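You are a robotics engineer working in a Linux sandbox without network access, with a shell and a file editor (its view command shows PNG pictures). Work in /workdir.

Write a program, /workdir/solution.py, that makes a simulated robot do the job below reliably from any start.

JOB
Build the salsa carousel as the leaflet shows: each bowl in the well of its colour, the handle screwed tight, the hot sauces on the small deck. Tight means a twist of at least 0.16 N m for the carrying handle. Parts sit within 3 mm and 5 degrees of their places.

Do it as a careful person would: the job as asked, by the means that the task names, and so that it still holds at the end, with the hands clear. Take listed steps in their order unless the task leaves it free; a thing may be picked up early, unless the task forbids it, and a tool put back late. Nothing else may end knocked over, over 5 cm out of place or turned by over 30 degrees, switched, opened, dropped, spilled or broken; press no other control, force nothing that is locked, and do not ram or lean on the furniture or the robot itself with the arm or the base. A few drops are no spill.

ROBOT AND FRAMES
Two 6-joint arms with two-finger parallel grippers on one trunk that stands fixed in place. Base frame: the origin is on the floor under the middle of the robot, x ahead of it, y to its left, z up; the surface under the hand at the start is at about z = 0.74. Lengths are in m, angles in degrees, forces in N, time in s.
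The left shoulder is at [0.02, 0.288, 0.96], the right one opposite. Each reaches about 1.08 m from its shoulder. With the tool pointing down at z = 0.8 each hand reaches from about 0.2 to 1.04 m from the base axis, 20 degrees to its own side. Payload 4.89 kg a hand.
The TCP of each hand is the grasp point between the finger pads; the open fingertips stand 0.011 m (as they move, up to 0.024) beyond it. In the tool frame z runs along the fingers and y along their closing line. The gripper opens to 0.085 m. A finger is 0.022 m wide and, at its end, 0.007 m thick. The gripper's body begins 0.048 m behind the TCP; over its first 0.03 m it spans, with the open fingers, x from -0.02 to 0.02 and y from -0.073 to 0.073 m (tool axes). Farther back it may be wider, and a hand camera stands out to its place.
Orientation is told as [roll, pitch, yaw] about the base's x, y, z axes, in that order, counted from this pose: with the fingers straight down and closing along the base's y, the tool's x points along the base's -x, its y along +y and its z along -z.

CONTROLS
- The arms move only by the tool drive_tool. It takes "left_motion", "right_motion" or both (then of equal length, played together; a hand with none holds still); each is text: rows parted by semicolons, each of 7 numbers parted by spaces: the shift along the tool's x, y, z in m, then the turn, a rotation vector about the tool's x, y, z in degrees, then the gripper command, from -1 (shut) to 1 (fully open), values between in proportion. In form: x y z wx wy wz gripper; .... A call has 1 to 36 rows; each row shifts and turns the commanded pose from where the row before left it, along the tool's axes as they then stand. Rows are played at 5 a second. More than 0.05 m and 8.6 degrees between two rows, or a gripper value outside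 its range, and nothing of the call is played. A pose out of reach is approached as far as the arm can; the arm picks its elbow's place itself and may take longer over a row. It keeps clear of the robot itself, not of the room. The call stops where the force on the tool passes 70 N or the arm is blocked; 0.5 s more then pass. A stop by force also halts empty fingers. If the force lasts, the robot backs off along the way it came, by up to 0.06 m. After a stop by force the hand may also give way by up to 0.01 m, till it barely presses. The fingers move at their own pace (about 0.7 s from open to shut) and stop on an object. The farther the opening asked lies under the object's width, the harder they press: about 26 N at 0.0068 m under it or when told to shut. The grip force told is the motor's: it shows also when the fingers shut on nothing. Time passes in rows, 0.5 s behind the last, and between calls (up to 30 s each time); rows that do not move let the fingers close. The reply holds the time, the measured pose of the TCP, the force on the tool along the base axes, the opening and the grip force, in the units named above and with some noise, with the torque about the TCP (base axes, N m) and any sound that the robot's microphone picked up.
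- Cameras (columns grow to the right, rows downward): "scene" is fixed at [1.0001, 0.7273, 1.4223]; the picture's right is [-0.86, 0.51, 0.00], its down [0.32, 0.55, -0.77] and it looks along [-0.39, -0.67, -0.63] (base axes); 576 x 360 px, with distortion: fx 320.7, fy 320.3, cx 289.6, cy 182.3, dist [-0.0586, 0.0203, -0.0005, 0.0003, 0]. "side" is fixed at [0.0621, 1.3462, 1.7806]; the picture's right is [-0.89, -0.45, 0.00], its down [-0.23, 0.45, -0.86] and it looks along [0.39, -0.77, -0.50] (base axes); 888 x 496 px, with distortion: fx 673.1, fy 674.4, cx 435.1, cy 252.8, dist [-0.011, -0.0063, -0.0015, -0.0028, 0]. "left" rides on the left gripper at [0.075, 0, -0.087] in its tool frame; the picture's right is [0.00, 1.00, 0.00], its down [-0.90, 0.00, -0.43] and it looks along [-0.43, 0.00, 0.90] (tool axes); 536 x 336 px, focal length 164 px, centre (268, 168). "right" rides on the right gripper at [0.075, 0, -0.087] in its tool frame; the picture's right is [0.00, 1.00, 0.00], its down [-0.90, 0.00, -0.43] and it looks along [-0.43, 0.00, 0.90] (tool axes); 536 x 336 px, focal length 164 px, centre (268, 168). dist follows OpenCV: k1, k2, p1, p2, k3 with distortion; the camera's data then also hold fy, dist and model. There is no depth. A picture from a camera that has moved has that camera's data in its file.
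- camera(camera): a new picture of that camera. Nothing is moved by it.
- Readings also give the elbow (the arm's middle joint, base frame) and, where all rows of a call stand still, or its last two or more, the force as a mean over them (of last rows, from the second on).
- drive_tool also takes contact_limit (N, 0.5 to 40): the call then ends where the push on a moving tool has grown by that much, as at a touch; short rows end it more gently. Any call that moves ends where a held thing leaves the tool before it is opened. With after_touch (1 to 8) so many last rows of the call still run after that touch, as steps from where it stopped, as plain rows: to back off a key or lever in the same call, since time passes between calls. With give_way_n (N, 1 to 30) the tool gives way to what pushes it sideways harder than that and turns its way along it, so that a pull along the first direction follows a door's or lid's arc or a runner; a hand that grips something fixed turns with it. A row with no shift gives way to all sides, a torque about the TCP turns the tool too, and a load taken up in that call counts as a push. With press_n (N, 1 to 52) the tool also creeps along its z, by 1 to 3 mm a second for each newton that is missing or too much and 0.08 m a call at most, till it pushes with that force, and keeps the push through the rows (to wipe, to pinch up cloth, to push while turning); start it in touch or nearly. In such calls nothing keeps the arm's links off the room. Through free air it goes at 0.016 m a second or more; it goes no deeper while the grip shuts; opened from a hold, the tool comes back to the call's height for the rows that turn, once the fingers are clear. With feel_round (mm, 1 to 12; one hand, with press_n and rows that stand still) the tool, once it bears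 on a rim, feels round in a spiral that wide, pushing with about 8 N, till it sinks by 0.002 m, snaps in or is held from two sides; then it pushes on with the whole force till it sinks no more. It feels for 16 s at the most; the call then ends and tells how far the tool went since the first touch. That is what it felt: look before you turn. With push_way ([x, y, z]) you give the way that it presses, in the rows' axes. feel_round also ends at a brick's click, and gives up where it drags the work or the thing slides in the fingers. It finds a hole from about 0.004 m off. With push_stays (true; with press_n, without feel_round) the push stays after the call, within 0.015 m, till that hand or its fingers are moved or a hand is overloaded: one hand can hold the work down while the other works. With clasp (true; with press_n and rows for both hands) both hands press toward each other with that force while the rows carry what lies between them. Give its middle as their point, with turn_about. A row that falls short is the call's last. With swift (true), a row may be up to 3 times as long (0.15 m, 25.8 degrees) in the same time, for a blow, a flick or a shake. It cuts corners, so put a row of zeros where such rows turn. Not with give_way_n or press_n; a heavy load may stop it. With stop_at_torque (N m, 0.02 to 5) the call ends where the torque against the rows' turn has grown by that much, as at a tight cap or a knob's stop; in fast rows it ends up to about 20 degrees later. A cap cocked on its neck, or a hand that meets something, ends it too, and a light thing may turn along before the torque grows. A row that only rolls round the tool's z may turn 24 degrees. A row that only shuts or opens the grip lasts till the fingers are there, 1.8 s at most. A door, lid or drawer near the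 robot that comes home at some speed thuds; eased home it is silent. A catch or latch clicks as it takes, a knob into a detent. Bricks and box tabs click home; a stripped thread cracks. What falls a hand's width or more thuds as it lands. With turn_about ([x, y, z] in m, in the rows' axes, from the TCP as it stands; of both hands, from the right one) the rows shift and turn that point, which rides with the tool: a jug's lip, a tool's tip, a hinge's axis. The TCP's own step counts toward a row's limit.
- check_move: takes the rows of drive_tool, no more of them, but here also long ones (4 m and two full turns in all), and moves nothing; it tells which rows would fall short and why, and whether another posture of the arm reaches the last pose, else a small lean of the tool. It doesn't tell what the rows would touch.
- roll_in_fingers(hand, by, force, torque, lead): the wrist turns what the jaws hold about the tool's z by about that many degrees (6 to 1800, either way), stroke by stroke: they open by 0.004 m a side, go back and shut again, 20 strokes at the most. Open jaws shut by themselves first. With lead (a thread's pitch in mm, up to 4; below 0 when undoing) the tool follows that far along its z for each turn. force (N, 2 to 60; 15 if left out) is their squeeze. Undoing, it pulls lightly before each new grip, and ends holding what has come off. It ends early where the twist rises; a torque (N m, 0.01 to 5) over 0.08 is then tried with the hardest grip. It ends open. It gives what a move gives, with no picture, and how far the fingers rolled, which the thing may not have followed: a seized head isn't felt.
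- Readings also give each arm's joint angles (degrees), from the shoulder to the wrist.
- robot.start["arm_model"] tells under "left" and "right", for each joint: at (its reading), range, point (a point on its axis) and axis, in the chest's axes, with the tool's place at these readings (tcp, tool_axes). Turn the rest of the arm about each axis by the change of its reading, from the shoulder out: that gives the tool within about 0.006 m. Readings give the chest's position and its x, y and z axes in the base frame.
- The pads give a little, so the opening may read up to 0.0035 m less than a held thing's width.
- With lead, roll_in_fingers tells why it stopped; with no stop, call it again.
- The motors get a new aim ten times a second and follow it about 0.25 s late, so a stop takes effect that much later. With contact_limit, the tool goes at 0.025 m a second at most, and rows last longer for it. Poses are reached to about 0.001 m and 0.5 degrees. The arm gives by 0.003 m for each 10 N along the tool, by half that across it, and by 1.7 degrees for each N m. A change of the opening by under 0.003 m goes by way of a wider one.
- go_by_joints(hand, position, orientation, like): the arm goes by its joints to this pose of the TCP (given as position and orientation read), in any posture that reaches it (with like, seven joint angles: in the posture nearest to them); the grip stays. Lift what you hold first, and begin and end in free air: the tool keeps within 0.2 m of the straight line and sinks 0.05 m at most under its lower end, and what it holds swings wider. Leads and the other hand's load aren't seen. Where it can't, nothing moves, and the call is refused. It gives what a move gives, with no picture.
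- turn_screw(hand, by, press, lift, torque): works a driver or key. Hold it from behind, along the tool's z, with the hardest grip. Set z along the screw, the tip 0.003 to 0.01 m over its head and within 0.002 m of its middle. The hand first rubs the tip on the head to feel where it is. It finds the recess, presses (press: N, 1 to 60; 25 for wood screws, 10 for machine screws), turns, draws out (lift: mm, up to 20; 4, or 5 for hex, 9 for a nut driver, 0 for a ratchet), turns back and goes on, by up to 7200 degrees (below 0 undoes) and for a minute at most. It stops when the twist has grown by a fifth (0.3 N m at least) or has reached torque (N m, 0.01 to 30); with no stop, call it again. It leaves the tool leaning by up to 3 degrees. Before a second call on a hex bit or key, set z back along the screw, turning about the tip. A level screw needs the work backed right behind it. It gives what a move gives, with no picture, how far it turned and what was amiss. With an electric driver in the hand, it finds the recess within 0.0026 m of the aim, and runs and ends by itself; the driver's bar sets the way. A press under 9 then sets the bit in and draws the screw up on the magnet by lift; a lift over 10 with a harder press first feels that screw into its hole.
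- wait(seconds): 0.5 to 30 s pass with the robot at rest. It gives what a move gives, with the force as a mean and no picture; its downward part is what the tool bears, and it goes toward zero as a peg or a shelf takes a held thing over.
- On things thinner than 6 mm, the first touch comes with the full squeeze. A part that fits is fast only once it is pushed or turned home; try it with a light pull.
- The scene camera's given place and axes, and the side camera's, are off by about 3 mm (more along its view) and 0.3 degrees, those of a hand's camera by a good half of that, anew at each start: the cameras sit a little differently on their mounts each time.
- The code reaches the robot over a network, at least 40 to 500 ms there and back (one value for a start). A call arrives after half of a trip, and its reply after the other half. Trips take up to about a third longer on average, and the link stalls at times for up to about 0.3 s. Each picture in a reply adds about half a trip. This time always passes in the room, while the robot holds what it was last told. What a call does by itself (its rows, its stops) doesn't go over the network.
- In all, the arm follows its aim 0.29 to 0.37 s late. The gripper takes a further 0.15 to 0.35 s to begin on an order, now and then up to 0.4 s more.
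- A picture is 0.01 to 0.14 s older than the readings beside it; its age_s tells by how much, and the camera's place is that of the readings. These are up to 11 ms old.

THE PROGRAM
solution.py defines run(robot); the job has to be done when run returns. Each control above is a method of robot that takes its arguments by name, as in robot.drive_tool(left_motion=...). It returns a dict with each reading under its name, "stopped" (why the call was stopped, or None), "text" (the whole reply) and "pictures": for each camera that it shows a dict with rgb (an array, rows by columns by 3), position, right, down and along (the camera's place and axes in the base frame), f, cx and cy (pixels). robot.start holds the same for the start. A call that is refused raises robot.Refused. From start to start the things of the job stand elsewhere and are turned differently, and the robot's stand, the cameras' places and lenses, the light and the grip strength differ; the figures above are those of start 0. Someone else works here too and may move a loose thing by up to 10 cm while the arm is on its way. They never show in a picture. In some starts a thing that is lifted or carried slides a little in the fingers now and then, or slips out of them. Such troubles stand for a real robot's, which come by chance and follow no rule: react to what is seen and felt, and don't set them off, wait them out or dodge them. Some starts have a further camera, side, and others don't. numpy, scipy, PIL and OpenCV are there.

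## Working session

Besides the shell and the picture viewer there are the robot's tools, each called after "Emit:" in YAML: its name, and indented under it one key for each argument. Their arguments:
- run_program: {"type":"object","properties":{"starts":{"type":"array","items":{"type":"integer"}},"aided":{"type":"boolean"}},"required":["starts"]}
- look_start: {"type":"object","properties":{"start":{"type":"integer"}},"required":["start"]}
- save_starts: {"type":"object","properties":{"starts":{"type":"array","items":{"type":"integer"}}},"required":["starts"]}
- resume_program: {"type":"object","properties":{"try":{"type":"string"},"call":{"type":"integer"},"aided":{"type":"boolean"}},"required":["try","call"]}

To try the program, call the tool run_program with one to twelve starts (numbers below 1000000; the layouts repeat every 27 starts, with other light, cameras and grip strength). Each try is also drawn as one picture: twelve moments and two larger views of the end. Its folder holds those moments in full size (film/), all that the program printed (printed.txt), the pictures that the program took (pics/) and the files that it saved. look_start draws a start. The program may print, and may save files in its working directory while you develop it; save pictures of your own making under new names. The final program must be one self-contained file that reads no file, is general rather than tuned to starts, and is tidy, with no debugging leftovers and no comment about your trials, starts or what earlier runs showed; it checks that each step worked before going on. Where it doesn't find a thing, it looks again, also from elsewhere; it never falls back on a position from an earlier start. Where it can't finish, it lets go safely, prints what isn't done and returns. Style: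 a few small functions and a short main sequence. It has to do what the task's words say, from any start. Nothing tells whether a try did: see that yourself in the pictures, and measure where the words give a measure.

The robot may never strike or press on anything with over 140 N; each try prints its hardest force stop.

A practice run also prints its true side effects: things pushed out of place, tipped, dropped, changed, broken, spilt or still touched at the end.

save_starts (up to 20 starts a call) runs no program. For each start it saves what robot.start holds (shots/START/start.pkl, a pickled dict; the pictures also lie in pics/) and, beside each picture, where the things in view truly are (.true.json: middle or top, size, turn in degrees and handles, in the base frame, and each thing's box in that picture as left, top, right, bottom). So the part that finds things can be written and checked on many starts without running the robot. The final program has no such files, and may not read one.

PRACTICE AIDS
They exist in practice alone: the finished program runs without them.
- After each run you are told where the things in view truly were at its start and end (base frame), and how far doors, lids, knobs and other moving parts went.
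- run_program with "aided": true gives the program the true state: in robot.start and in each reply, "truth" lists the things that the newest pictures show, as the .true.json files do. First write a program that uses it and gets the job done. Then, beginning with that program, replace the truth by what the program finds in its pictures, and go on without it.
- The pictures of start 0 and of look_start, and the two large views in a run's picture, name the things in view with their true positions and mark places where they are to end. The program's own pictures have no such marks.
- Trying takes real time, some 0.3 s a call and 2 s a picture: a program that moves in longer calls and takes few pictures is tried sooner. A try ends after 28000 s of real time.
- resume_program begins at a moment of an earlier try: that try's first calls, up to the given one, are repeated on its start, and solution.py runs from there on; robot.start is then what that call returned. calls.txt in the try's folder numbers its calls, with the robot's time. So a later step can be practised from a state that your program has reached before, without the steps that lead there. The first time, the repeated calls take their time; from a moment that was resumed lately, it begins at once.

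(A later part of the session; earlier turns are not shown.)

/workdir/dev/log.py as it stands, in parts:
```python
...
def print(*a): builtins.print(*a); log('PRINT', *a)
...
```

Emit:
run_program:
  starts: [1017,1018,1019,1020,1021,1022,1023,1024,1025]

```text
start 1017: the program ran to its end; ended at 1131 s after 596 calls; force stops 0; side effects: none; picture: runs/025_start1017/film.png
truly, at the start (base frame, m): carousel foot middle [0.689, 0.017, 0.823], turned -91.0 degrees; bearing ring middle [0.587, -0.272, 0.755], turned -50.0 degrees; large deck middle [0.7, 0.277, 0.768], turned -165.0 degrees; spacer tube middle [0.623, -0.178, 0.775], turned -148.0 degrees; small deck middle [0.741, -0.184, 0.767], turned 65.0 degrees; red salsa bowl middle [0.544, -0.01, 0.758], turned 152.0 degrees; green salsa bowl middle [0.653, -0.483, 0.758], turned 60.0 degrees; yellow salsa bowl middle [0.471, -0.264, 0.763], turned -73.0 degrees; blue salsa bowl middle [0.779, -0.324, 0.768], turned -168.0 degrees; hot sauce bottle middle [0.472, 0.042, 0.755], turned 166.0 degrees; hot sauce bottle middle [0.534, 0.101, 0.754], turned 19.0 degrees; hot sauce bottle middle [0.528, -0.101, 0.788], turned 132.0 degrees; carrying handle middle [0.578, -0.51, 0.788], turned -20.0 degrees; bowl board middle [0.659, -0.302, 0.75], turned -91.0 degrees; deck board middle [0.663, 0.29, 0.745], turned -90.0 degrees
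truly, at the end (base frame, m): carousel foot middle [0.689, 0.017, 0.823], turned -91.0 degrees; bearing ring middle [0.689, 0.018, 0.769], turned -47.0 degrees; large deck middle [0.689, 0.017, 0.792], turned 180.0 degrees; spacer tube middle [0.689, 0.018, 0.835], turned -173.0 degrees; small deck middle [0.689, 0.017, 0.877], turned 30.0 degrees; red salsa bowl middle [0.743, 0.071, 0.8], turned -120.0 degrees; green salsa bowl middle [0.634, 0.073, 0.8], turned 134.0 degrees; yellow salsa bowl middle [0.634, -0.037, 0.8], turned -76.0 degrees; blue salsa bowl middle [0.743, -0.039, 0.8], turned -149.0 degrees; hot sauce bottle middle [0.647, 0.017, 0.913], turned -178.0 degrees; hot sauce bottle middle [0.711, 0.055, 0.913], turned 15.0 degrees; hot sauce bottle middle [0.711, -0.02, 0.913], turned 42.0 degrees; carrying handle middle [0.689, 0.017, 0.944], turned 56.0 degrees; bowl board middle [0.659, -0.302, 0.75], turned -91.0 degrees
The carousel is built.

start 1018: the program ran to its end; ended at 1046 s after 560 calls; force stops 0; side effects: none; picture: runs/025_start1018/film.png
truly, at the start (base frame, m): carousel foot middle [0.66, 0.039, 0.823], turned -167.0 degrees; bearing ring middle [0.754, -0.316, 0.755], turned 175.0 degrees; large deck middle [0.801, 0.43, 0.768], turned -42.0 degrees; spacer tube middle [0.722, -0.433, 0.751], turned -175.0 degrees; small deck middle [0.768, -0.18, 0.767], turned -91.0 degrees; red salsa bowl middle [0.656, -0.183, 0.768], turned -170.0 degrees; green salsa bowl middle [0.622, -0.431, 0.758], turned -13.0 degrees; yellow salsa bowl middle [0.531, -0.18, 0.765], turned 31.0 degrees; blue salsa bowl middle [0.789, -0.426, 0.758], turned 53.0 degrees; hot sauce bottle middle [0.684, 0.178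, 0.788], turned -58.0 degrees; hot sauce bottle middle [0.526, 0.156, 0.788], turned 37.0 degrees; hot sauce bottle middle [0.52, 0.243, 0.788], turned 93.0 degrees; carrying handle middle [0.898, -0.279, 0.788], turned -64.0 degrees; bowl board middle [0.713, -0.25, 0.75], turned -90.0 degrees; deck board middle [0.713, 0.34, 0.745], turned -90.0 degrees
truly, at the end (base frame, m): carousel foot middle [0.66, 0.038, 0.823], turned -168.0 degrees; bearing ring middle [0.66, 0.038, 0.769], turned 171.0 degrees; large deck middle [0.66, 0.038, 0.792], turned -46.0 degrees; spacer tube middle [0.66, 0.039, 0.835], turned 157.0 degrees; small deck middle [0.66, 0.038, 0.877], turned -88.0 degrees; red salsa bowl middle [0.583, 0.039, 0.8], turned -171.0 degrees; green salsa bowl middle [0.659, -0.04, 0.8], turned 91.0 degrees; yellow salsa bowl middle [0.738, 0.036, 0.8], turned -63.0 degrees; blue salsa bowl middle [0.661, 0.117, 0.8], turned 100.0 degrees; hot sauce bottle middle [0.618, 0.037, 0.913], turned 48.0 degrees; hot sauce bottle middle [0.683, 0.003, 0.913], turned -8.0 degrees; hot sauce bottle middle [0.68, 0.077, 0.913], turned -144.0 degrees; carrying handle middle [0.66, 0.038, 0.944], turned -71.0 degrees
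The carousel is built.

start 1019: the program ran to its end; ended at 1045 s after 547 calls; force stops 0; side effects: none; picture: runs/025_start1019/film.png
truly, at the start (base frame, m): carousel foot middle [0.561, 0.054, 0.823], turned 175.0 degrees; bearing ring middle [0.921, -0.308, 0.745], turned 177.0 degrees; large deck middle [0.703, 0.409, 0.768], turned -102.0 degrees; spacer tube middle [0.733, -0.362, 0.775], turned 167.0 degrees; small deck middle [0.738, -0.201, 0.767], turned -64.0 degrees; red salsa bowl middle [0.515, -0.161, 0.768], turned 132.0 degrees; green salsa bowl middle [0.712, -0.506, 0.758], turned 55.0 degrees; yellow salsa bowl middle [0.782, 0.014, 0.758], turned 12.0 degrees; blue salsa bowl middle [0.48, -0.284, 0.764], turned 149.0 degrees; hot sauce bottle middle [0.535, 0.449, 0.788], turned 89.0 degrees; hot sauce bottle middle [0.693, 0.169, 0.798], turned 98.0 degrees; hot sauce bottle middle [0.515, -0.076, 0.788], turned 170.0 degrees; carrying handle middle [0.549, -0.474, 0.788], turned -12.0 degrees; deck board middle [0.663, 0.29, 0.745], turned -90.0 degrees; carousel leaflet middle [0.959, -0.012, 0.873], turned -90.0 degrees; bowl board middle [0.663, -0.3, 0.75], turned -90.0 degrees
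truly, at the end (base frame, m): carousel foot middle [0.561, 0.054, 0.823], turned 174.0 degrees; bearing ring middle [0.561, 0.055, 0.769], turned 178.0 degrees; large deck middle [0.561, 0.054, 0.792], turned -121.0 degrees; spacer tube middle [0.562, 0.054, 0.835], turned -175.0 degrees; small deck middle [0.561, 0.054, 0.877], turned -91.0 degrees; red salsa bowl middle [0.542, 0.129, 0.8], turned 131.0 degrees; green salsa bowl middle [0.485, 0.036, 0.8], turned 84.0 degrees; yellow salsa bowl middle [0.58, -0.022, 0.8], turned 26.0 degrees; blue salsa bowl middle [0.636, 0.072, 0.8], turned 74.0 degrees; hot sauce bottle middle [0.583, 0.09, 0.913], turned 149.0 degrees; hot sauce bottle middle [0.518, 0.054, 0.913], turned -158.0 degrees; hot sauce bottle middle [0.583, 0.017, 0.913], turned -145.0 degrees; carrying handle middle [0.561, 0.054, 0.943], turned 32.0 degrees
The carousel is built.

start 1020: the program ran to its end; ended at 1193 s after 542 calls; force stops 0; side effects: none; picture: runs/025_start1020/film.png
truly, at the start (base frame, m): carousel foot middle [0.576, 0.038, 0.823], turned -172.0 degrees; bearing ring middle [0.712, -0.455, 0.745], turned -107.0 degrees; large deck middle [0.77, 0.399, 0.768], turned -88.0 degrees; spacer tube middle [0.72, -0.355, 0.775], turned 145.0 degrees; small deck middle [0.733, -0.231, 0.767], turned -111.0 degrees; red salsa bowl middle [0.862, -0.387, 0.758], turned -71.0 degrees; green salsa bowl middle [0.559, -0.436, 0.758], turned 1.0 degrees; yellow salsa bowl middle [0.498, -0.149, 0.768], turned 102.0 degrees; blue salsa bowl middle [0.501, -0.272, 0.768], turned -70.0 degrees; hot sauce bottle middle [0.567, 0.407, 0.798], turned 46.0 degrees; hot sauce bottle middle [0.595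, 0.52, 0.755], turned -11.0 degrees; hot sauce bottle middle [0.469, 0.406, 0.788], turned -11.0 degrees; carrying handle middle [0.857, -0.209, 0.788], turned 50.0 degrees; bowl board middle [0.663, -0.25, 0.75], turned -90.0 degrees; deck board middle [0.663, 0.34, 0.745], turned -90.0 degrees
truly, at the end (base frame, m): carousel foot middle [0.576, 0.038, 0.823], turned -172.0 degrees; bearing ring middle [0.575, 0.038, 0.769], turned -78.0 degrees; large deck middle [0.576, 0.038, 0.792], turned -120.0 degrees; spacer tube middle [0.575, 0.039, 0.835], turned 160.0 degrees; small deck middle [0.575, 0.038, 0.877], turned -91.0 degrees; red salsa bowl middle [0.556, 0.113, 0.8], turned -39.0 degrees; green salsa bowl middle [0.5, 0.018, 0.8], turned 46.0 degrees; yellow salsa bowl middle [0.595, -0.038, 0.8], turned 127.0 degrees; blue salsa bowl middle [0.651, 0.057, 0.8], turned -145.0 degrees; hot sauce bottle middle [0.533, 0.039, 0.913], turned -45.0 degrees; hot sauce bottle middle [0.597, 0.073, 0.913], turned 72.0 degrees; hot sauce bottle middle [0.596, 0.001, 0.913], turned -46.0 degrees; carrying handle middle [0.576, 0.038, 0.944], turned 56.0 degrees
The carousel is built.

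start 1021: the program ran to its end; ended at 1101 s after 600 calls; force stops 0; side effects: none; picture: runs/025_start1021/film.png
truly, at the start (base frame, m): carousel foot middle [0.698, 0.05, 0.823], turned -90.0 degrees; bearing ring middle [0.836, -0.324, 0.754], turned 57.0 degrees; large deck middle [0.74, 0.417, 0.768], turned 179.0 degrees; spacer tube middle [0.804, -0.423, 0.765], turned -30.0 degrees; small deck middle [0.743, -0.18, 0.767], turned -90.0 degrees; red salsa bowl middle [0.529, -0.035, 0.758], turned 75.0 degrees; green salsa bowl middle [0.551, -0.394, 0.768], turned 92.0 degrees; yellow salsa bowl middle [0.621, -0.11, 0.768], turned -131.0 degrees; blue salsa bowl middle [0.483, -0.306, 0.765], turned -59.0 degrees; hot sauce bottle middle [0.57, 0.431, 0.798], turned -171.0 degrees; hot sauce bottle middle [0.523, 0.193, 0.788], turned 2.0 degrees; hot sauce bottle middle [0.611, 0.179, 0.788], turned -54.0 degrees; carrying handle middle [0.71, -0.336, 0.798], turned 89.0 degrees; deck board middle [0.663, 0.34, 0.745], turned -90.0 degrees; bowl board middle [0.663, -0.25, 0.75], turned -90.0 degrees; carousel leaflet middle [0.948, 0.064, 0.873], turned -90.0 degrees
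truly, at the end (base frame, m): carousel foot middle [0.698, 0.05, 0.823], turned -90.0 degrees; bearing ring middle [0.698, 0.049, 0.769], turned 69.0 degrees; large deck middle [0.698, 0.05, 0.792], turned 165.0 degrees; spacer tube middle [0.697, 0.05, 0.835], turned 30.0 degrees; small deck middle [0.698, 0.05, 0.877], turned -90.0 degrees; red salsa bowl middle [0.765, 0.088, 0.8], turned 59.0 degrees; green salsa bowl middle [0.658, 0.117, 0.8], turned -178.0 degrees; yellow salsa bowl middle [0.63, 0.01, 0.8], turned -130.0 degrees; blue salsa bowl middle [0.738, -0.017, 0.8], turned -146.0 degrees; hot sauce bottle middle [0.719, 0.086, 0.913], turned -111.0 degrees; hot sauce bottle middle [0.656, 0.05, 0.913], turned -58.0 degrees; hot sauce bottle middle [0.72, 0.012, 0.913], turned 111.0 degrees; carrying handle middle [0.698, 0.05, 0.944], turned 168.0 degrees
The carousel is built.

start 1022: the program ran to its end; ended at 1053 s after 538 calls; force stops 0; side effects: none; picture: runs/025_start1022/film.png
truly, at the start (base frame, m): carousel foot middle [0.712, 0.076, 0.823], turned 134.0 degrees; bearing ring middle [0.928, -0.387, 0.755], turned -175.0 degrees; large deck middle [0.813, 0.34, 0.768], turned 0.0 degrees; spacer tube middle [0.663, -0.073, 0.765], turned 142.0 degrees; small deck middle [0.846, -0.166, 0.767], turned 180.0 degrees; red salsa bowl middle [0.739, -0.336, 0.768], turned -114.0 degrees; green salsa bowl middle [0.636, -0.42, 0.763], turned 116.0 degrees; yellow salsa bowl middle [0.844, -0.327, 0.768], turned -104.0 degrees; blue salsa bowl middle [0.775, -0.437, 0.758], turned -145.0 degrees; hot sauce bottle middle [0.726, 0.49, 0.788], turned 97.0 degrees; hot sauce bottle middle [0.673, 0.5,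 0.788], turned -157.0 degrees; hot sauce bottle middle [0.879, 0.089, 0.788], turned -152.0 degrees; carrying handle middle [0.704, -0.146, 0.798], turned 74.0 degrees; bowl board middle [0.763, -0.25, 0.75], turned -90.0 degrees; deck board middle [0.763, 0.34, 0.745], turned -90.0 degrees
truly, at the end (base frame, m): carousel foot middle [0.712, 0.076, 0.823], turned 134.0 degrees; bearing ring middle [0.712, 0.076, 0.769], turned -129.0 degrees; large deck middle [0.711, 0.076, 0.792], turned -30.0 degrees; spacer tube middle [0.712, 0.077, 0.835], turned 143.0 degrees; small deck middle [0.711, 0.076, 0.877], turned 150.0 degrees; red salsa bowl middle [0.637, 0.055, 0.8], turned -55.0 degrees; green salsa bowl middle [0.732, 0.0, 0.8], turned -123.0 degrees; yellow salsa bowl middle [0.787, 0.096, 0.8], turned -37.0 degrees; blue salsa bowl middle [0.691, 0.152, 0.8], turned -67.0 degrees; hot sauce bottle middle [0.669, 0.076, 0.913], turned 21.0 degrees; hot sauce bottle middle [0.733, 0.113, 0.913], turned 102.0 degrees; hot sauce bottle middle [0.732, 0.039, 0.913], turned 13.0 degrees; carrying handle middle [0.712, 0.076, 0.944], turned 105.0 degrees
The carousel is built.

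start 1023: the program ran to its end; ended at 1035 s after 574 calls; force stops 0; side effects: none; picture: runs/025_start1023/film.png
truly, at the start (base frame, m): carousel foot middle [0.732, 0.021, 0.823], turned 16.0 degrees; bearing ring middle [0.641, -0.421, 0.75], turned 128.0 degrees; large deck middle [0.729, 0.367, 0.768], turned 94.0 degrees; spacer tube middle [0.664, -0.271, 0.775], turned 54.0 degrees; small deck middle [0.852, -0.284, 0.767], turned 95.0 degrees; red salsa bowl middle [0.536, -0.045, 0.758], turned -90.0 degrees; green salsa bowl middle [0.575, -0.242, 0.768], turned 79.0 degrees; yellow salsa bowl middle [0.735, -0.297, 0.768], turned -172.0 degrees; blue salsa bowl middle [0.761, -0.439, 0.758], turned -65.0 degrees; hot sauce bottle middle [0.577, 0.538, 0.754], turned 2.0 degrees; hot sauce bottle middle [0.509, 0.463, 0.788], turned 17.0 degrees; hot sauce bottle middle [0.584, 0.037, 0.788], turned 128.0 degrees; carrying handle middle [0.569, -0.416, 0.788], turned 105.0 degrees; bowl board middle [0.713, -0.25, 0.75], turned -90.0 degrees; deck board middle [0.706, 0.343, 0.745], turned -87.0 degrees; carousel leaflet middle [1.01, 0.017, 0.873], turned -90.0 degrees
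truly, at the end (base frame, m): carousel foot middle [0.731, 0.021, 0.823], turned 16.0 degrees; bearing ring middle [0.732, 0.021, 0.769], turned -144.0 degrees; large deck middle [0.731, 0.021, 0.792], turned 76.0 degrees; spacer tube middle [0.731, 0.022, 0.835], turned 69.0 degrees; small deck middle [0.731, 0.022, 0.877], turned 157.0 degrees; red salsa bowl middle [0.771, -0.045, 0.8], turned -90.0 degrees; green salsa bowl middle [0.799, 0.061, 0.8], turned 140.0 degrees; yellow salsa bowl middle [0.691, 0.088, 0.8], turned -171.0 degrees; blue salsa bowl middle [0.664, -0.019, 0.8], turned -3.0 degrees; hot sauce bottle middle [0.748, 0.062, 0.913], turned 142.0 degrees; hot sauce bottle middle [0.69, 0.016, 0.913], turned -96.0 degrees; hot sauce bottle middle [0.757, -0.012, 0.913], turned -113.0 degrees; carrying handle middle [0.731, 0.021, 0.944], turned 143.0 degrees
Trying again: the blue bowl or a thing near it isn't where it was.
The carousel is built.

start 1024: the program ran to its end; ended at 1054 s after 565 calls; force stops 0; side effects: none; picture: runs/025_start1024/film.png
truly, at the start (base frame, m): carousel foot middle [0.794, -0.014, 0.823], turned -93.0 degrees; bearing ring middle [0.86, -0.445, 0.755], turned 79.0 degrees; large deck middle [0.88, 0.386, 0.768], turned 151.0 degrees; spacer tube middle [0.654, -0.11, 0.765], turned 12.0 degrees; small deck middle [0.908, -0.208, 0.767], turned 77.0 degrees; red salsa bowl middle [0.827, -0.372, 0.768], turned -88.0 degrees; green salsa bowl middle [0.775, -0.179, 0.768], turned -114.0 degrees; yellow salsa bowl middle [0.641, -0.27, 0.768], turned 50.0 degrees; blue salsa bowl middle [0.724, -0.392, 0.768], turned -151.0 degrees; hot sauce bottle middle [0.667, 0.301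, 0.798], turned -49.0 degrees; hot sauce bottle middle [0.642, 0.021, 0.788], turned -65.0 degrees; hot sauce bottle middle [0.66, -0.039, 0.788], turned -174.0 degrees; carrying handle middle [0.924, -0.332, 0.798], turned 48.0 degrees; bowl board middle [0.806, -0.298, 0.75], turned -91.0 degrees; deck board middle [0.803, 0.296, 0.745], turned -87.0 degrees
truly, at the end (base frame, m): carousel foot middle [0.794, -0.014, 0.823], turned -93.0 degrees; bearing ring middle [0.794, -0.014, 0.769], turned 109.0 degrees; large deck middle [0.794, -0.014, 0.792], turned 120.0 degrees; spacer tube middle [0.795, -0.014, 0.835], turned 12.0 degrees; small deck middle [0.794, -0.014, 0.877], turned 150.0 degrees; red salsa bowl middle [0.869, -0.034, 0.8], turned 5.0 degrees; green salsa bowl middle [0.815, 0.062, 0.8], turned -129.0 degrees; yellow salsa bowl middle [0.72, 0.006, 0.8], turned 110.0 degrees; blue salsa bowl middle [0.775, -0.089, 0.8], turned -123.0 degrees; hot sauce bottle middle [0.815, 0.023, 0.913], turned -18.0 degrees; hot sauce bottle middle [0.752, -0.013, 0.913], turned -49.0 degrees; hot sauce bottle middle [0.816, -0.05, 0.913], turned -98.0 degrees; carrying handle middle [0.794, -0.014, 0.943], turned 48.0 degrees
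The carousel is built.

start 1025: the program ran to its end; ended at 1060 s after 571 calls; force stops 0; side effects: none; picture: runs/025_start1025/film.png
truly, at the start (base frame, m): carousel foot middle [0.725, -0.079, 0.823], turned 136.0 degrees; bearing ring middle [0.751, -0.577, 0.745], turned -46.0 degrees; large deck middle [0.755, 0.205, 0.768], turned -1.0 degrees; spacer tube middle [0.819, -0.222, 0.765], turned 145.0 degrees; small deck middle [0.793, -0.33, 0.767], turned -90.0 degrees; red salsa bowl middle [0.898, -0.481, 0.764], turned -156.0 degrees; green salsa bowl middle [0.636, -0.612, 0.758], turned 41.0 degrees; yellow salsa bowl middle [0.673, -0.238, 0.765], turned -12.0 degrees; blue salsa bowl middle [0.559, -0.324, 0.768], turned -93.0 degrees; hot sauce bottle middle [0.549, 0.213, 0.798], turned -176.0 degrees; hot sauce bottle middle [0.531, -0.128, 0.788], turned -75.0 degrees; hot sauce bottle middle [0.53, -0.046, 0.788], turned 168.0 degrees; carrying handle middle [0.79, -0.427, 0.798], turned -78.0 degrees; bowl board middle [0.713, -0.4, 0.75], turned -90.0 degrees; deck board middle [0.705, 0.206, 0.745], turned -91.0 degrees
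truly, at the end (base frame, m): carousel foot middle [0.725, -0.079, 0.823], turned 135.0 degrees; bearing ring middle [0.725, -0.08, 0.769], turned -12.0 degrees; large deck middle [0.725, -0.079, 0.792], turned -29.0 degrees; spacer tube middle [0.725, -0.078, 0.835], turned 145.0 degrees; small deck middle [0.725, -0.079, 0.877], turned -89.0 degrees; red salsa bowl middle [0.65, -0.1, 0.8], turned -156.0 degrees; green salsa bowl middle [0.748, -0.153, 0.8], turned 87.0 degrees; yellow salsa bowl middle [0.8, -0.057, 0.8], turned -40.0 degrees; blue salsa bowl middle [0.702, -0.005, 0.8], turned -112.0 degrees; hot sauce bottle middle [0.746, -0.041, 0.913], turned -101.0 degrees; hot sauce bottle middle [0.748, -0.116, 0.913], turned -89.0 degrees; hot sauce bottle middle [0.682, -0.08, 0.913], turned -162.0 degrees; carrying handle middle [0.725, -0.079, 0.943], turned -77.0 degrees
Trying again: the small deck or a thing near it isn't where it was.
The carousel is built.
```

Emit:
run_program:
  starts: [1026,1061,1036,1028,1039,1042]

```text
start 1026: the program ran to its end; ended at 1296 s after 645 calls; force stops 0; side effects: none; picture: runs/026_start1026/film.png
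truly, at the start (base frame, m): carousel foot middle [0.748, -0.1, 0.823], turned -90.0 degrees; bearing ring middle [0.561, -0.336, 0.755], turned -41.0 degrees; large deck middle [0.766, 0.277, 0.768], turned -82.0 degrees; spacer tube middle [0.676, -0.316, 0.775], turned 37.0 degrees; small deck middle [0.777, -0.265, 0.767], turned -7.0 degrees; red salsa bowl middle [0.916, -0.501, 0.758], turned -15.0 degrees; green salsa bowl middle [0.72, -0.567, 0.763], turned 126.0 degrees; yellow salsa bowl middle [0.618, -0.003, 0.758], turned 168.0 degrees; blue salsa bowl middle [0.56, -0.533, 0.768], turned 173.0 degrees; hot sauce bottle middle [0.588, 0.307, 0.798], turned 94.0 degrees; hot sauce bottle middle [0.789, 0.023, 0.788], turned -73.0 degrees; hot sauce bottle middle [0.588, -0.103, 0.788], turned -30.0 degrees; carrying handle middle [0.594, -0.22, 0.788], turned 154.0 degrees; bowl board middle [0.713, -0.4, 0.75], turned -90.0 degrees; deck board middle [0.698, 0.207, 0.745], turned -85.0 degrees
truly, at the end (base frame, m): carousel foot middle [0.747, -0.1, 0.823], turned -91.0 degrees; bearing ring middle [0.747, -0.1, 0.769], turned -88.0 degrees; large deck middle [0.747, -0.1, 0.792], turned -121.0 degrees; spacer tube middle [0.747, -0.1, 0.835], turned 23.0 degrees; small deck middle [0.747, -0.1, 0.877], turned 30.0 degrees; red salsa bowl middle [0.729, -0.024, 0.8], turned -31.0 degrees; green salsa bowl middle [0.672, -0.12, 0.8], turned 173.0 degrees; yellow salsa bowl middle [0.767, -0.175, 0.8], turned -178.0 degrees; blue salsa bowl middle [0.821, -0.081, 0.8], turned -98.0 degrees; hot sauce bottle middle [0.77, -0.063, 0.913], turned -176.0 degrees; hot sauce bottle middle [0.705, -0.099, 0.913], turned -103.0 degrees; hot sauce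 bottle middle [0.769, -0.137, 0.913], turned 91.0 degrees; carrying handle middle [0.747, -0.1, 0.943], turned 154.0 degrees
Trying again: the small deck or a thing near it isn't where it was.
The carousel is built.

start 1061: the program ran to its end; ended at 1255 s after 561 calls; force stops 0; side effects: none; picture: runs/026_start1061/film.png
truly, at the start (base frame, m): carousel foot middle [0.773, -0.131, 0.823], turned 169.0 degrees; bearing ring middle [0.909, -0.448, 0.745], turned 30.0 degrees; large deck middle [0.754, 0.1, 0.768], turned 87.0 degrees; spacer tube middle [0.643, -0.324, 0.775], turned 173.0 degrees; small deck middle [0.793, -0.33, 0.767], turned -90.0 degrees; red salsa bowl middle [0.612, -0.423, 0.768], turned -79.0 degrees; green salsa bowl middle [0.602, -0.568, 0.763], turned 74.0 degrees; yellow salsa bowl middle [0.793, -0.485, 0.768], turned -41.0 degrees; blue salsa bowl middle [0.859, -0.575, 0.758], turned -67.0 degrees; hot sauce bottle middle [0.515, 0.046, 0.788], turned 11.0 degrees; hot sauce bottle middle [0.63, 0.374, 0.755], turned -178.0 degrees; hot sauce bottle middle [0.642, -0.056, 0.788], turned -82.0 degrees; carrying handle middle [0.522, -0.432, 0.788], turned 2.0 degrees; deck board middle [0.713, 0.19, 0.745], turned -90.0 degrees; bowl board middle [0.713, -0.4, 0.75], turned -90.0 degrees; carousel leaflet middle [1.014, -0.062, 0.873], turned -89.0 degrees
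truly, at the end (base frame, m): carousel foot middle [0.773, -0.131, 0.823], turned 169.0 degrees; bearing ring middle [0.773, -0.132, 0.769], turned 30.0 degrees; large deck middle [0.773, -0.131, 0.792], turned 75.0 degrees; spacer tube middle [0.773, -0.131, 0.835], turned 143.0 degrees; small deck middle [0.774, -0.131, 0.877], turned -90.0 degrees; red salsa bowl middle [0.812, -0.199, 0.8], turned -49.0 degrees; green salsa bowl middle [0.84, -0.094, 0.8], turned 96.0 degrees; yellow salsa bowl middle [0.735, -0.063, 0.8], turned -40.0 degrees; blue salsa bowl middle [0.705, -0.17, 0.8], turned -23.0 degrees; hot sauce bottle middle [0.732, -0.131, 0.913], turned 17.0 degrees; hot sauce bottle middle [0.795, -0.094, 0.913], turned 68.0 degrees; hot sauce bottle middle [0.795, -0.169, 0.913], turned 74.0 degrees; carrying handle middle [0.773, -0.131, 0.944], turned 65.0 degrees
The carousel is built.

start 1036: the program ran to its end; ended at 1050 s after 530 calls; force stops 0; side effects: none; picture: runs/026_start1036/film.png
truly, at the start (base frame, m): carousel foot middle [0.71, -0.002, 0.823], turned -89.0 degrees; bearing ring middle [0.606, -0.364, 0.755], turned 33.0 degrees; large deck middle [0.756, 0.307, 0.768], turned 3.0 degrees; spacer tube middle [0.854, -0.099, 0.765], turned -49.0 degrees; small deck middle [0.793, -0.23, 0.767], turned -90.0 degrees; red salsa bowl middle [0.666, -0.229, 0.768], turned -97.0 degrees; green salsa bowl middle [0.769, -0.473, 0.758], turned -2.0 degrees; yellow salsa bowl middle [0.542, -0.107, 0.758], turned -83.0 degrees; blue salsa bowl middle [0.54, -0.009, 0.758], turned -19.0 degrees; hot sauce bottle middle [0.606, 0.282, 0.798], turned 122.0 degrees; hot sauce bottle middle [0.637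, 0.149, 0.788], turned -125.0 degrees; hot sauce bottle middle [0.573, 0.106, 0.754], turned 7.0 degrees; carrying handle middle [0.904, -0.339, 0.788], turned -160.0 degrees; bowl board middle [0.713, -0.3, 0.75], turned -90.0 degrees; deck board middle [0.706, 0.305, 0.745], turned -87.0 degrees
truly, at the end (base frame, m): carousel foot middle [0.71, -0.002, 0.823], turned -89.0 degrees; bearing ring middle [0.71, -0.002, 0.769], turned 97.0 degrees; large deck middle [0.711, -0.002, 0.792], turned 0.0 degrees; spacer tube middle [0.711, -0.002, 0.835], turned -49.0 degrees; small deck middle [0.71, -0.002, 0.877], turned -85.0 degrees; red salsa bowl middle [0.657, -0.058, 0.8], turned -117.0 degrees; green salsa bowl middle [0.766, -0.057, 0.8], turned 109.0 degrees; yellow salsa bowl middle [0.764, 0.053, 0.8], turned -37.0 degrees; blue salsa bowl middle [0.656, 0.052, 0.8], turned -19.0 degrees; hot sauce bottle middle [0.727, 0.036, 0.913], turned -158.0 degrees; hot sauce bottle middle [0.735, -0.037, 0.913], turned -63.0 degrees; hot sauce bottle middle [0.668, -0.006, 0.913], turned 65.0 degrees; carrying handle middle [0.71, -0.002, 0.943], turned -160.0 degrees
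The carousel is built.

start 1028: the program ran to its end; ended at 1112 s after 594 calls; force stops 0; side effects: none; picture: runs/026_start1028/film.png
truly, at the start (base frame, m): carousel foot middle [0.647, -0.016, 0.823], turned 90.0 degrees; bearing ring middle [0.73, -0.35, 0.755], turned 173.0 degrees; large deck middle [0.776, 0.264, 0.768], turned 96.0 degrees; spacer tube middle [0.752, -0.292, 0.775], turned 12.0 degrees; small deck middle [0.858, -0.307, 0.767], turned 81.0 degrees; red salsa bowl middle [0.9, -0.151, 0.758], turned -24.0 degrees; green salsa bowl middle [0.767, -0.537, 0.758], turned -115.0 degrees; yellow salsa bowl middle [0.719, -0.161, 0.758], turned 50.0 degrees; blue salsa bowl middle [0.599, -0.458, 0.768], turned -169.0 degrees; hot sauce bottle middle [0.567, 0.145, 0.788], turned 177.0 degrees; hot sauce bottle middle [0.815, 0.077, 0.788], turned 20.0 degrees; hot sauce bottle middle [0.637, -0.137, 0.788], turned 120.0 degrees; carrying handle middle [0.627, -0.383, 0.798], turned 110.0 degrees; deck board middle [0.763, 0.24, 0.745], turned -90.0 degrees; bowl board middle [0.763, -0.35, 0.75], turned -90.0 degrees
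truly, at the end (base frame, m): carousel foot middle [0.645, -0.017, 0.823], turned 90.0 degrees; bearing ring middle [0.645, -0.017, 0.769], turned 167.0 degrees; large deck middle [0.646, -0.017, 0.792], turned 90.0 degrees; spacer tube middle [0.646, -0.017, 0.835], turned 13.0 degrees; small deck middle [0.645, -0.017, 0.877], turned 150.0 degrees; red salsa bowl middle [0.701, -0.072, 0.8], turned -40.0 degrees; green salsa bowl middle [0.701, 0.039, 0.8], turned -26.0 degrees; yellow salsa bowl middle [0.59, 0.037, 0.8], turned 65.0 degrees; blue salsa bowl middle [0.591, -0.072, 0.8], turned -169.0 degrees; hot sauce bottle middle [0.666, 0.02, 0.913], turned -33.0 degrees; hot sauce bottle middle [0.603, -0.017, 0.913], turned 51.0 degrees; hot sauce bottle middle [0.668, -0.054, 0.913], turned 106.0 degrees; carrying handle middle [0.645, -0.017, 0.944], turned 116.0 degrees
The carousel is built.

start 1039: the program ran to its end; ended at 1421 s after 673 calls; force stops 0; side effects: none; picture: runs/026_start1039/film.png
truly, at the start (base frame, m): carousel foot middle [0.848, 0.0, 0.823], turned -90.0 degrees; bearing ring middle [1.051, -0.402, 0.745], turned -83.0 degrees; large deck middle [0.886, 0.351, 0.768], turned 170.0 degrees; spacer tube middle [0.793, -0.466, 0.765], turned -12.0 degrees; small deck middle [0.889, -0.176, 0.767], turned 159.0 degrees; red salsa bowl middle [0.67, -0.406, 0.768], turned 102.0 degrees; green salsa bowl middle [0.864, -0.497, 0.758], turned -130.0 degrees; yellow salsa bowl middle [0.647, -0.139, 0.765], turned 108.0 degrees; blue salsa bowl middle [0.696, -0.502, 0.758], turned 47.0 degrees; hot sauce bottle middle [0.739, 0.11, 0.788], turned 89.0 degrees; hot sauce bottle middle [0.805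, 0.143, 0.788], turned -117.0 degrees; hot sauce bottle middle [0.665, 0.399, 0.798], turned 100.0 degrees; carrying handle middle [0.761, -0.345, 0.798], turned 104.0 degrees; bowl board middle [0.813, -0.3, 0.75], turned -90.0 degrees
truly, at the end (base frame, m): carousel foot middle [0.786, 0.016, 0.823], turned -93.0 degrees; bearing ring middle [0.786, 0.015, 0.769], turned -85.0 degrees; large deck middle [0.786, 0.016, 0.792], turned 163.0 degrees; small deck middle [0.787, 0.016, 0.877], turned 147.0 degrees; red salsa bowl middle [0.855, 0.052, 0.8], turned 129.0 degrees; green salsa bowl middle [0.75, 0.085, 0.8], turned -72.0 degrees; yellow salsa bowl middle [0.717, -0.02, 0.8], turned 92.0 degrees; blue salsa bowl middle [0.822, -0.052, 0.8], turned 165.0 degrees; hot sauce bottle middle [0.807, -0.022, 0.913], turned 146.0 degrees; hot sauce bottle middle [0.745, 0.018, 0.913], turned -178.0 degrees; hot sauce bottle middle [0.811, 0.053, 0.913], turned 127.0 degrees; carrying handle middle [0.786, 0.016, 0.943], turned 133.0 degrees
Trying again: the blue bowl or a thing near it isn't where it was.
The carousel is built.

start 1042: the program ran to its end; ended at 1090 s after 590 calls; force stops 0; side effects: none; picture: runs/026_start1042/film.png
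truly, at the start (base frame, m): carousel foot middle [0.546, 0.015, 0.823], turned -143.0 degrees; bearing ring middle [0.572, -0.181, 0.755], turned 171.0 degrees; large deck middle [0.643, 0.371, 0.768], turned -177.0 degrees; spacer tube middle [0.524, -0.486, 0.765], turned 126.0 degrees; small deck middle [0.742, -0.291, 0.767], turned 0.0 degrees; red salsa bowl middle [0.625, -0.471, 0.763], turned -179.0 degrees; green salsa bowl middle [0.821, -0.424, 0.758], turned 13.0 degrees; yellow salsa bowl middle [0.735, -0.031, 0.758], turned -147.0 degrees; blue salsa bowl middle [0.511, -0.403, 0.768], turned 150.0 degrees; hot sauce bottle middle [0.549, 0.178, 0.798], turned 72.0 degrees; hot sauce bottle middle [0.457, 0.465, 0.788], turned -147.0 degrees; hot sauce bottle middle [0.699, 0.215, 0.798], turned 168.0 degrees; carrying handle middle [0.649, -0.404, 0.798], turned 128.0 degrees; bowl board middle [0.613, -0.3, 0.75], turned -90.0 degrees; deck board middle [0.613, 0.29, 0.745], turned -90.0 degrees; carousel leaflet middle [0.908, 0.028, 0.873], turned -89.0 degrees
truly, at the end (base frame, m): carousel foot middle [0.545, 0.016, 0.823], turned -145.0 degrees; bearing ring middle [0.544, 0.016, 0.769], turned -179.0 degrees; large deck middle [0.545, 0.017, 0.792], turned 178.0 degrees; spacer tube middle [0.544, 0.016, 0.835], turned 141.0 degrees; small deck middle [0.545, 0.016, 0.877], turned 30.0 degrees; red salsa bowl middle [0.601, 0.069, 0.8], turned 177.0 degrees; green salsa bowl middle [0.491, 0.074, 0.8], turned 11.0 degrees; yellow salsa bowl middle [0.488, -0.036, 0.8], turned -148.0 degrees; blue salsa bowl middle [0.596, -0.04, 0.8], turned 140.0 degrees; hot sauce bottle middle [0.565, -0.02, 0.913], turned -77.0 degrees; hot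 sauce bottle middle [0.566, 0.053, 0.913], turned -103.0 degrees; hot sauce bottle middle [0.502, 0.017, 0.913], turned 123.0 degrees; carrying handle middle [0.545, 0.016, 0.944], turned 146.0 degrees; bowl board middle [0.613, -0.3, 0.75], turned -90.0 degrees; deck board middle [0.613, 0.29, 0.745], turned -90.0 degrees
Trying again: the blue bowl or a thing near it isn't where it was.
The carousel is built.
```

```bash
cd /workdir && python3 - <<'EOF'
import numpy as np
# start: large deck x y yaw | small deck x y yaw | red green yellow blue | three bottles  (mm, true end state)
D={1017:"689 17 180 689 17 30 743 71 634 73 634 -37 743 -39 647 17 711 55 711 -20",
1018:"660 38 -46 660 38 -88 583 39 659 -40 738 36 661 117 618 37 683 3 680 77",
1019:"561 54 -121 561 54 -91 542 129 485 36 580 -22 636 72 583 90 518 54 583 17",
1020:"576 38 -120 575 38 -91 556 113 500 18 595 -38 651 57 533 39 597 73 596 1",
1021:"698 50 165 698 50 -90 765 88 658 117 630 10 738 -17 719 86 656 50 720 12",
1022:"711 76 -30 711 76 150 637 55 732 0 787 96 691 152 669 76 733 113 732 39",
1023:"731 21 76 731 22 157 771 -45 799 61 691 88 664 -19 748 62 690 16 757 -12",
1024:"794 -14 120 794 -14 150 869 -34 815 62 720 6 775 -89 815 23 752 -13 816 -50",
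1025:"725 -79 -29 725 -79 -89 650 -100 748 -153 800 -57 702 -5 746 -41 748 -116 682 -80",
1026:"747 -100 -121 747 -100 30 729 -24 672 -120 767 -175 821 -81 770 -63 705 -99 769 -137",
1061:"773 -131 75 774 -131 -90 812 -199 840 -94 735 -63 705 -170 732 -131 795 -94 795 -169",
1036:"711 -2 0 710 -2 -85 657 -58 766 -57 764 53 656 52 727 36 735 -37 668 -6",
1028:"646 -17 90 645 -17 150 701 -72 701 39 590 37 591 -72 666 20 603 -17 668 -54",
1039:"786 16 163 787 16 147 855 52 750 85 717 -20 822 -52 807 -22 745 18 811 53",
1042:"545 17 178 545 16 30 601 69 491 74 488 -36 596 -40 565 -20 566 53 502 17"}
e=lambda a:np.exp(1j*np.radians(a))
for k,s in D.items():
    v=np.array(s.split(),float); p=v[6::2]+1j*v[7::2]
    b=abs(p[:4]-(v[0]+1j*v[1]+78*e(v[2]+np.array([225,315,45,135]))))
    h=abs(p[4:,None]-(v[3]+1j*v[4]+43*e(v[5]+np.array([30,150,270])))).min(1)
    print(k,'bowls max %.1f mm, sauces max %.1f mm'%(b.max(),h.max()))
EOF
md5sum solution.py dev/final_v3.py runs/026_start1042/solution.py; grep -n -E "open\(|pickle|truth|imwrite|print\(|\bstart [0-9]|trial|debug" solution.py; grep -n "^import\|^from" solution.py
```

```text
1017 bowls max 1.6 mm, sauces max 1.0 mm
1018 bowls max 1.1 mm, sauces max 1.5 mm
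1019 bowls max 1.1 mm, sauces max 1.3 mm
1020 bowls max 1.4 mm, sauces max 1.9 mm
1021 bowls max 1.1 mm, sauces max 1.3 mm
1022 bowls max 1.6 mm, sauces max 1.0 mm
1023 bowls max 1.2 mm, sauces max 1.8 mm
1024 bowls max 1.4 mm, sauces max 1.4 mm
1025 bowls max 1.8 mm, sauces max 0.9 mm
1026 bowls max 1.7 mm, sauces max 1.5 mm
1061 bowls max 2.1 mm, sauces max 1.0 mm
1036 bowls max 2.2 mm, sauces max 1.5 mm
1028 bowls max 1.4 mm, sauces max 1.5 mm
1039 bowls max 1.1 mm, sauces max 1.1 mm
1042 bowls max 2.2 mm, sauces max 1.9 mm
12615e14321d5eafb354397dcb8493b1  solution.py
12615e14321d5eafb354397dcb8493b1  dev/final_v3.py
12615e14321d5eafb354397dcb8493b1  runs/026_start1042/solution.py
1531:            print(f"Trying again: {trouble}.")
1653:        print("The carousel is built.")
1656:        print(f"Stopped, as {reason}. Not done: {', '.join(left_over) or 'the last check'}.")
6:import contextlib
7:import itertools
8:from dataclasses import dataclass, field, replace
9:from functools import cached_property, lru_cache, partial
11:import cv2
12:import numpy as np
13:from scipy.optimize import least_squares
14:from scipy.spatial.distance import cdist
15:from scipy.spatial.transform import Rotation
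```

View /workdir/runs/026_start1039/film.png

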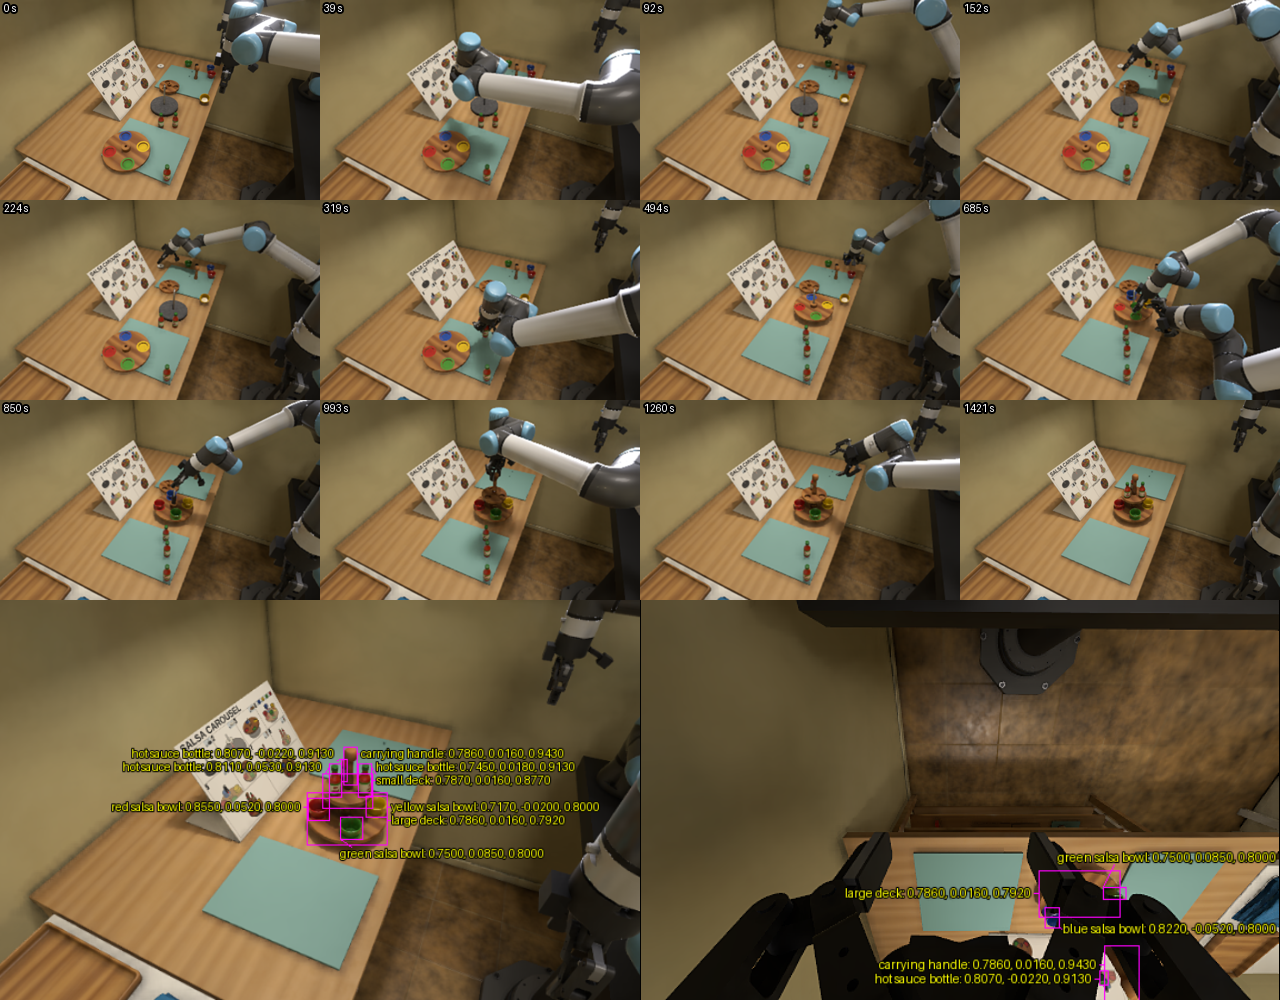

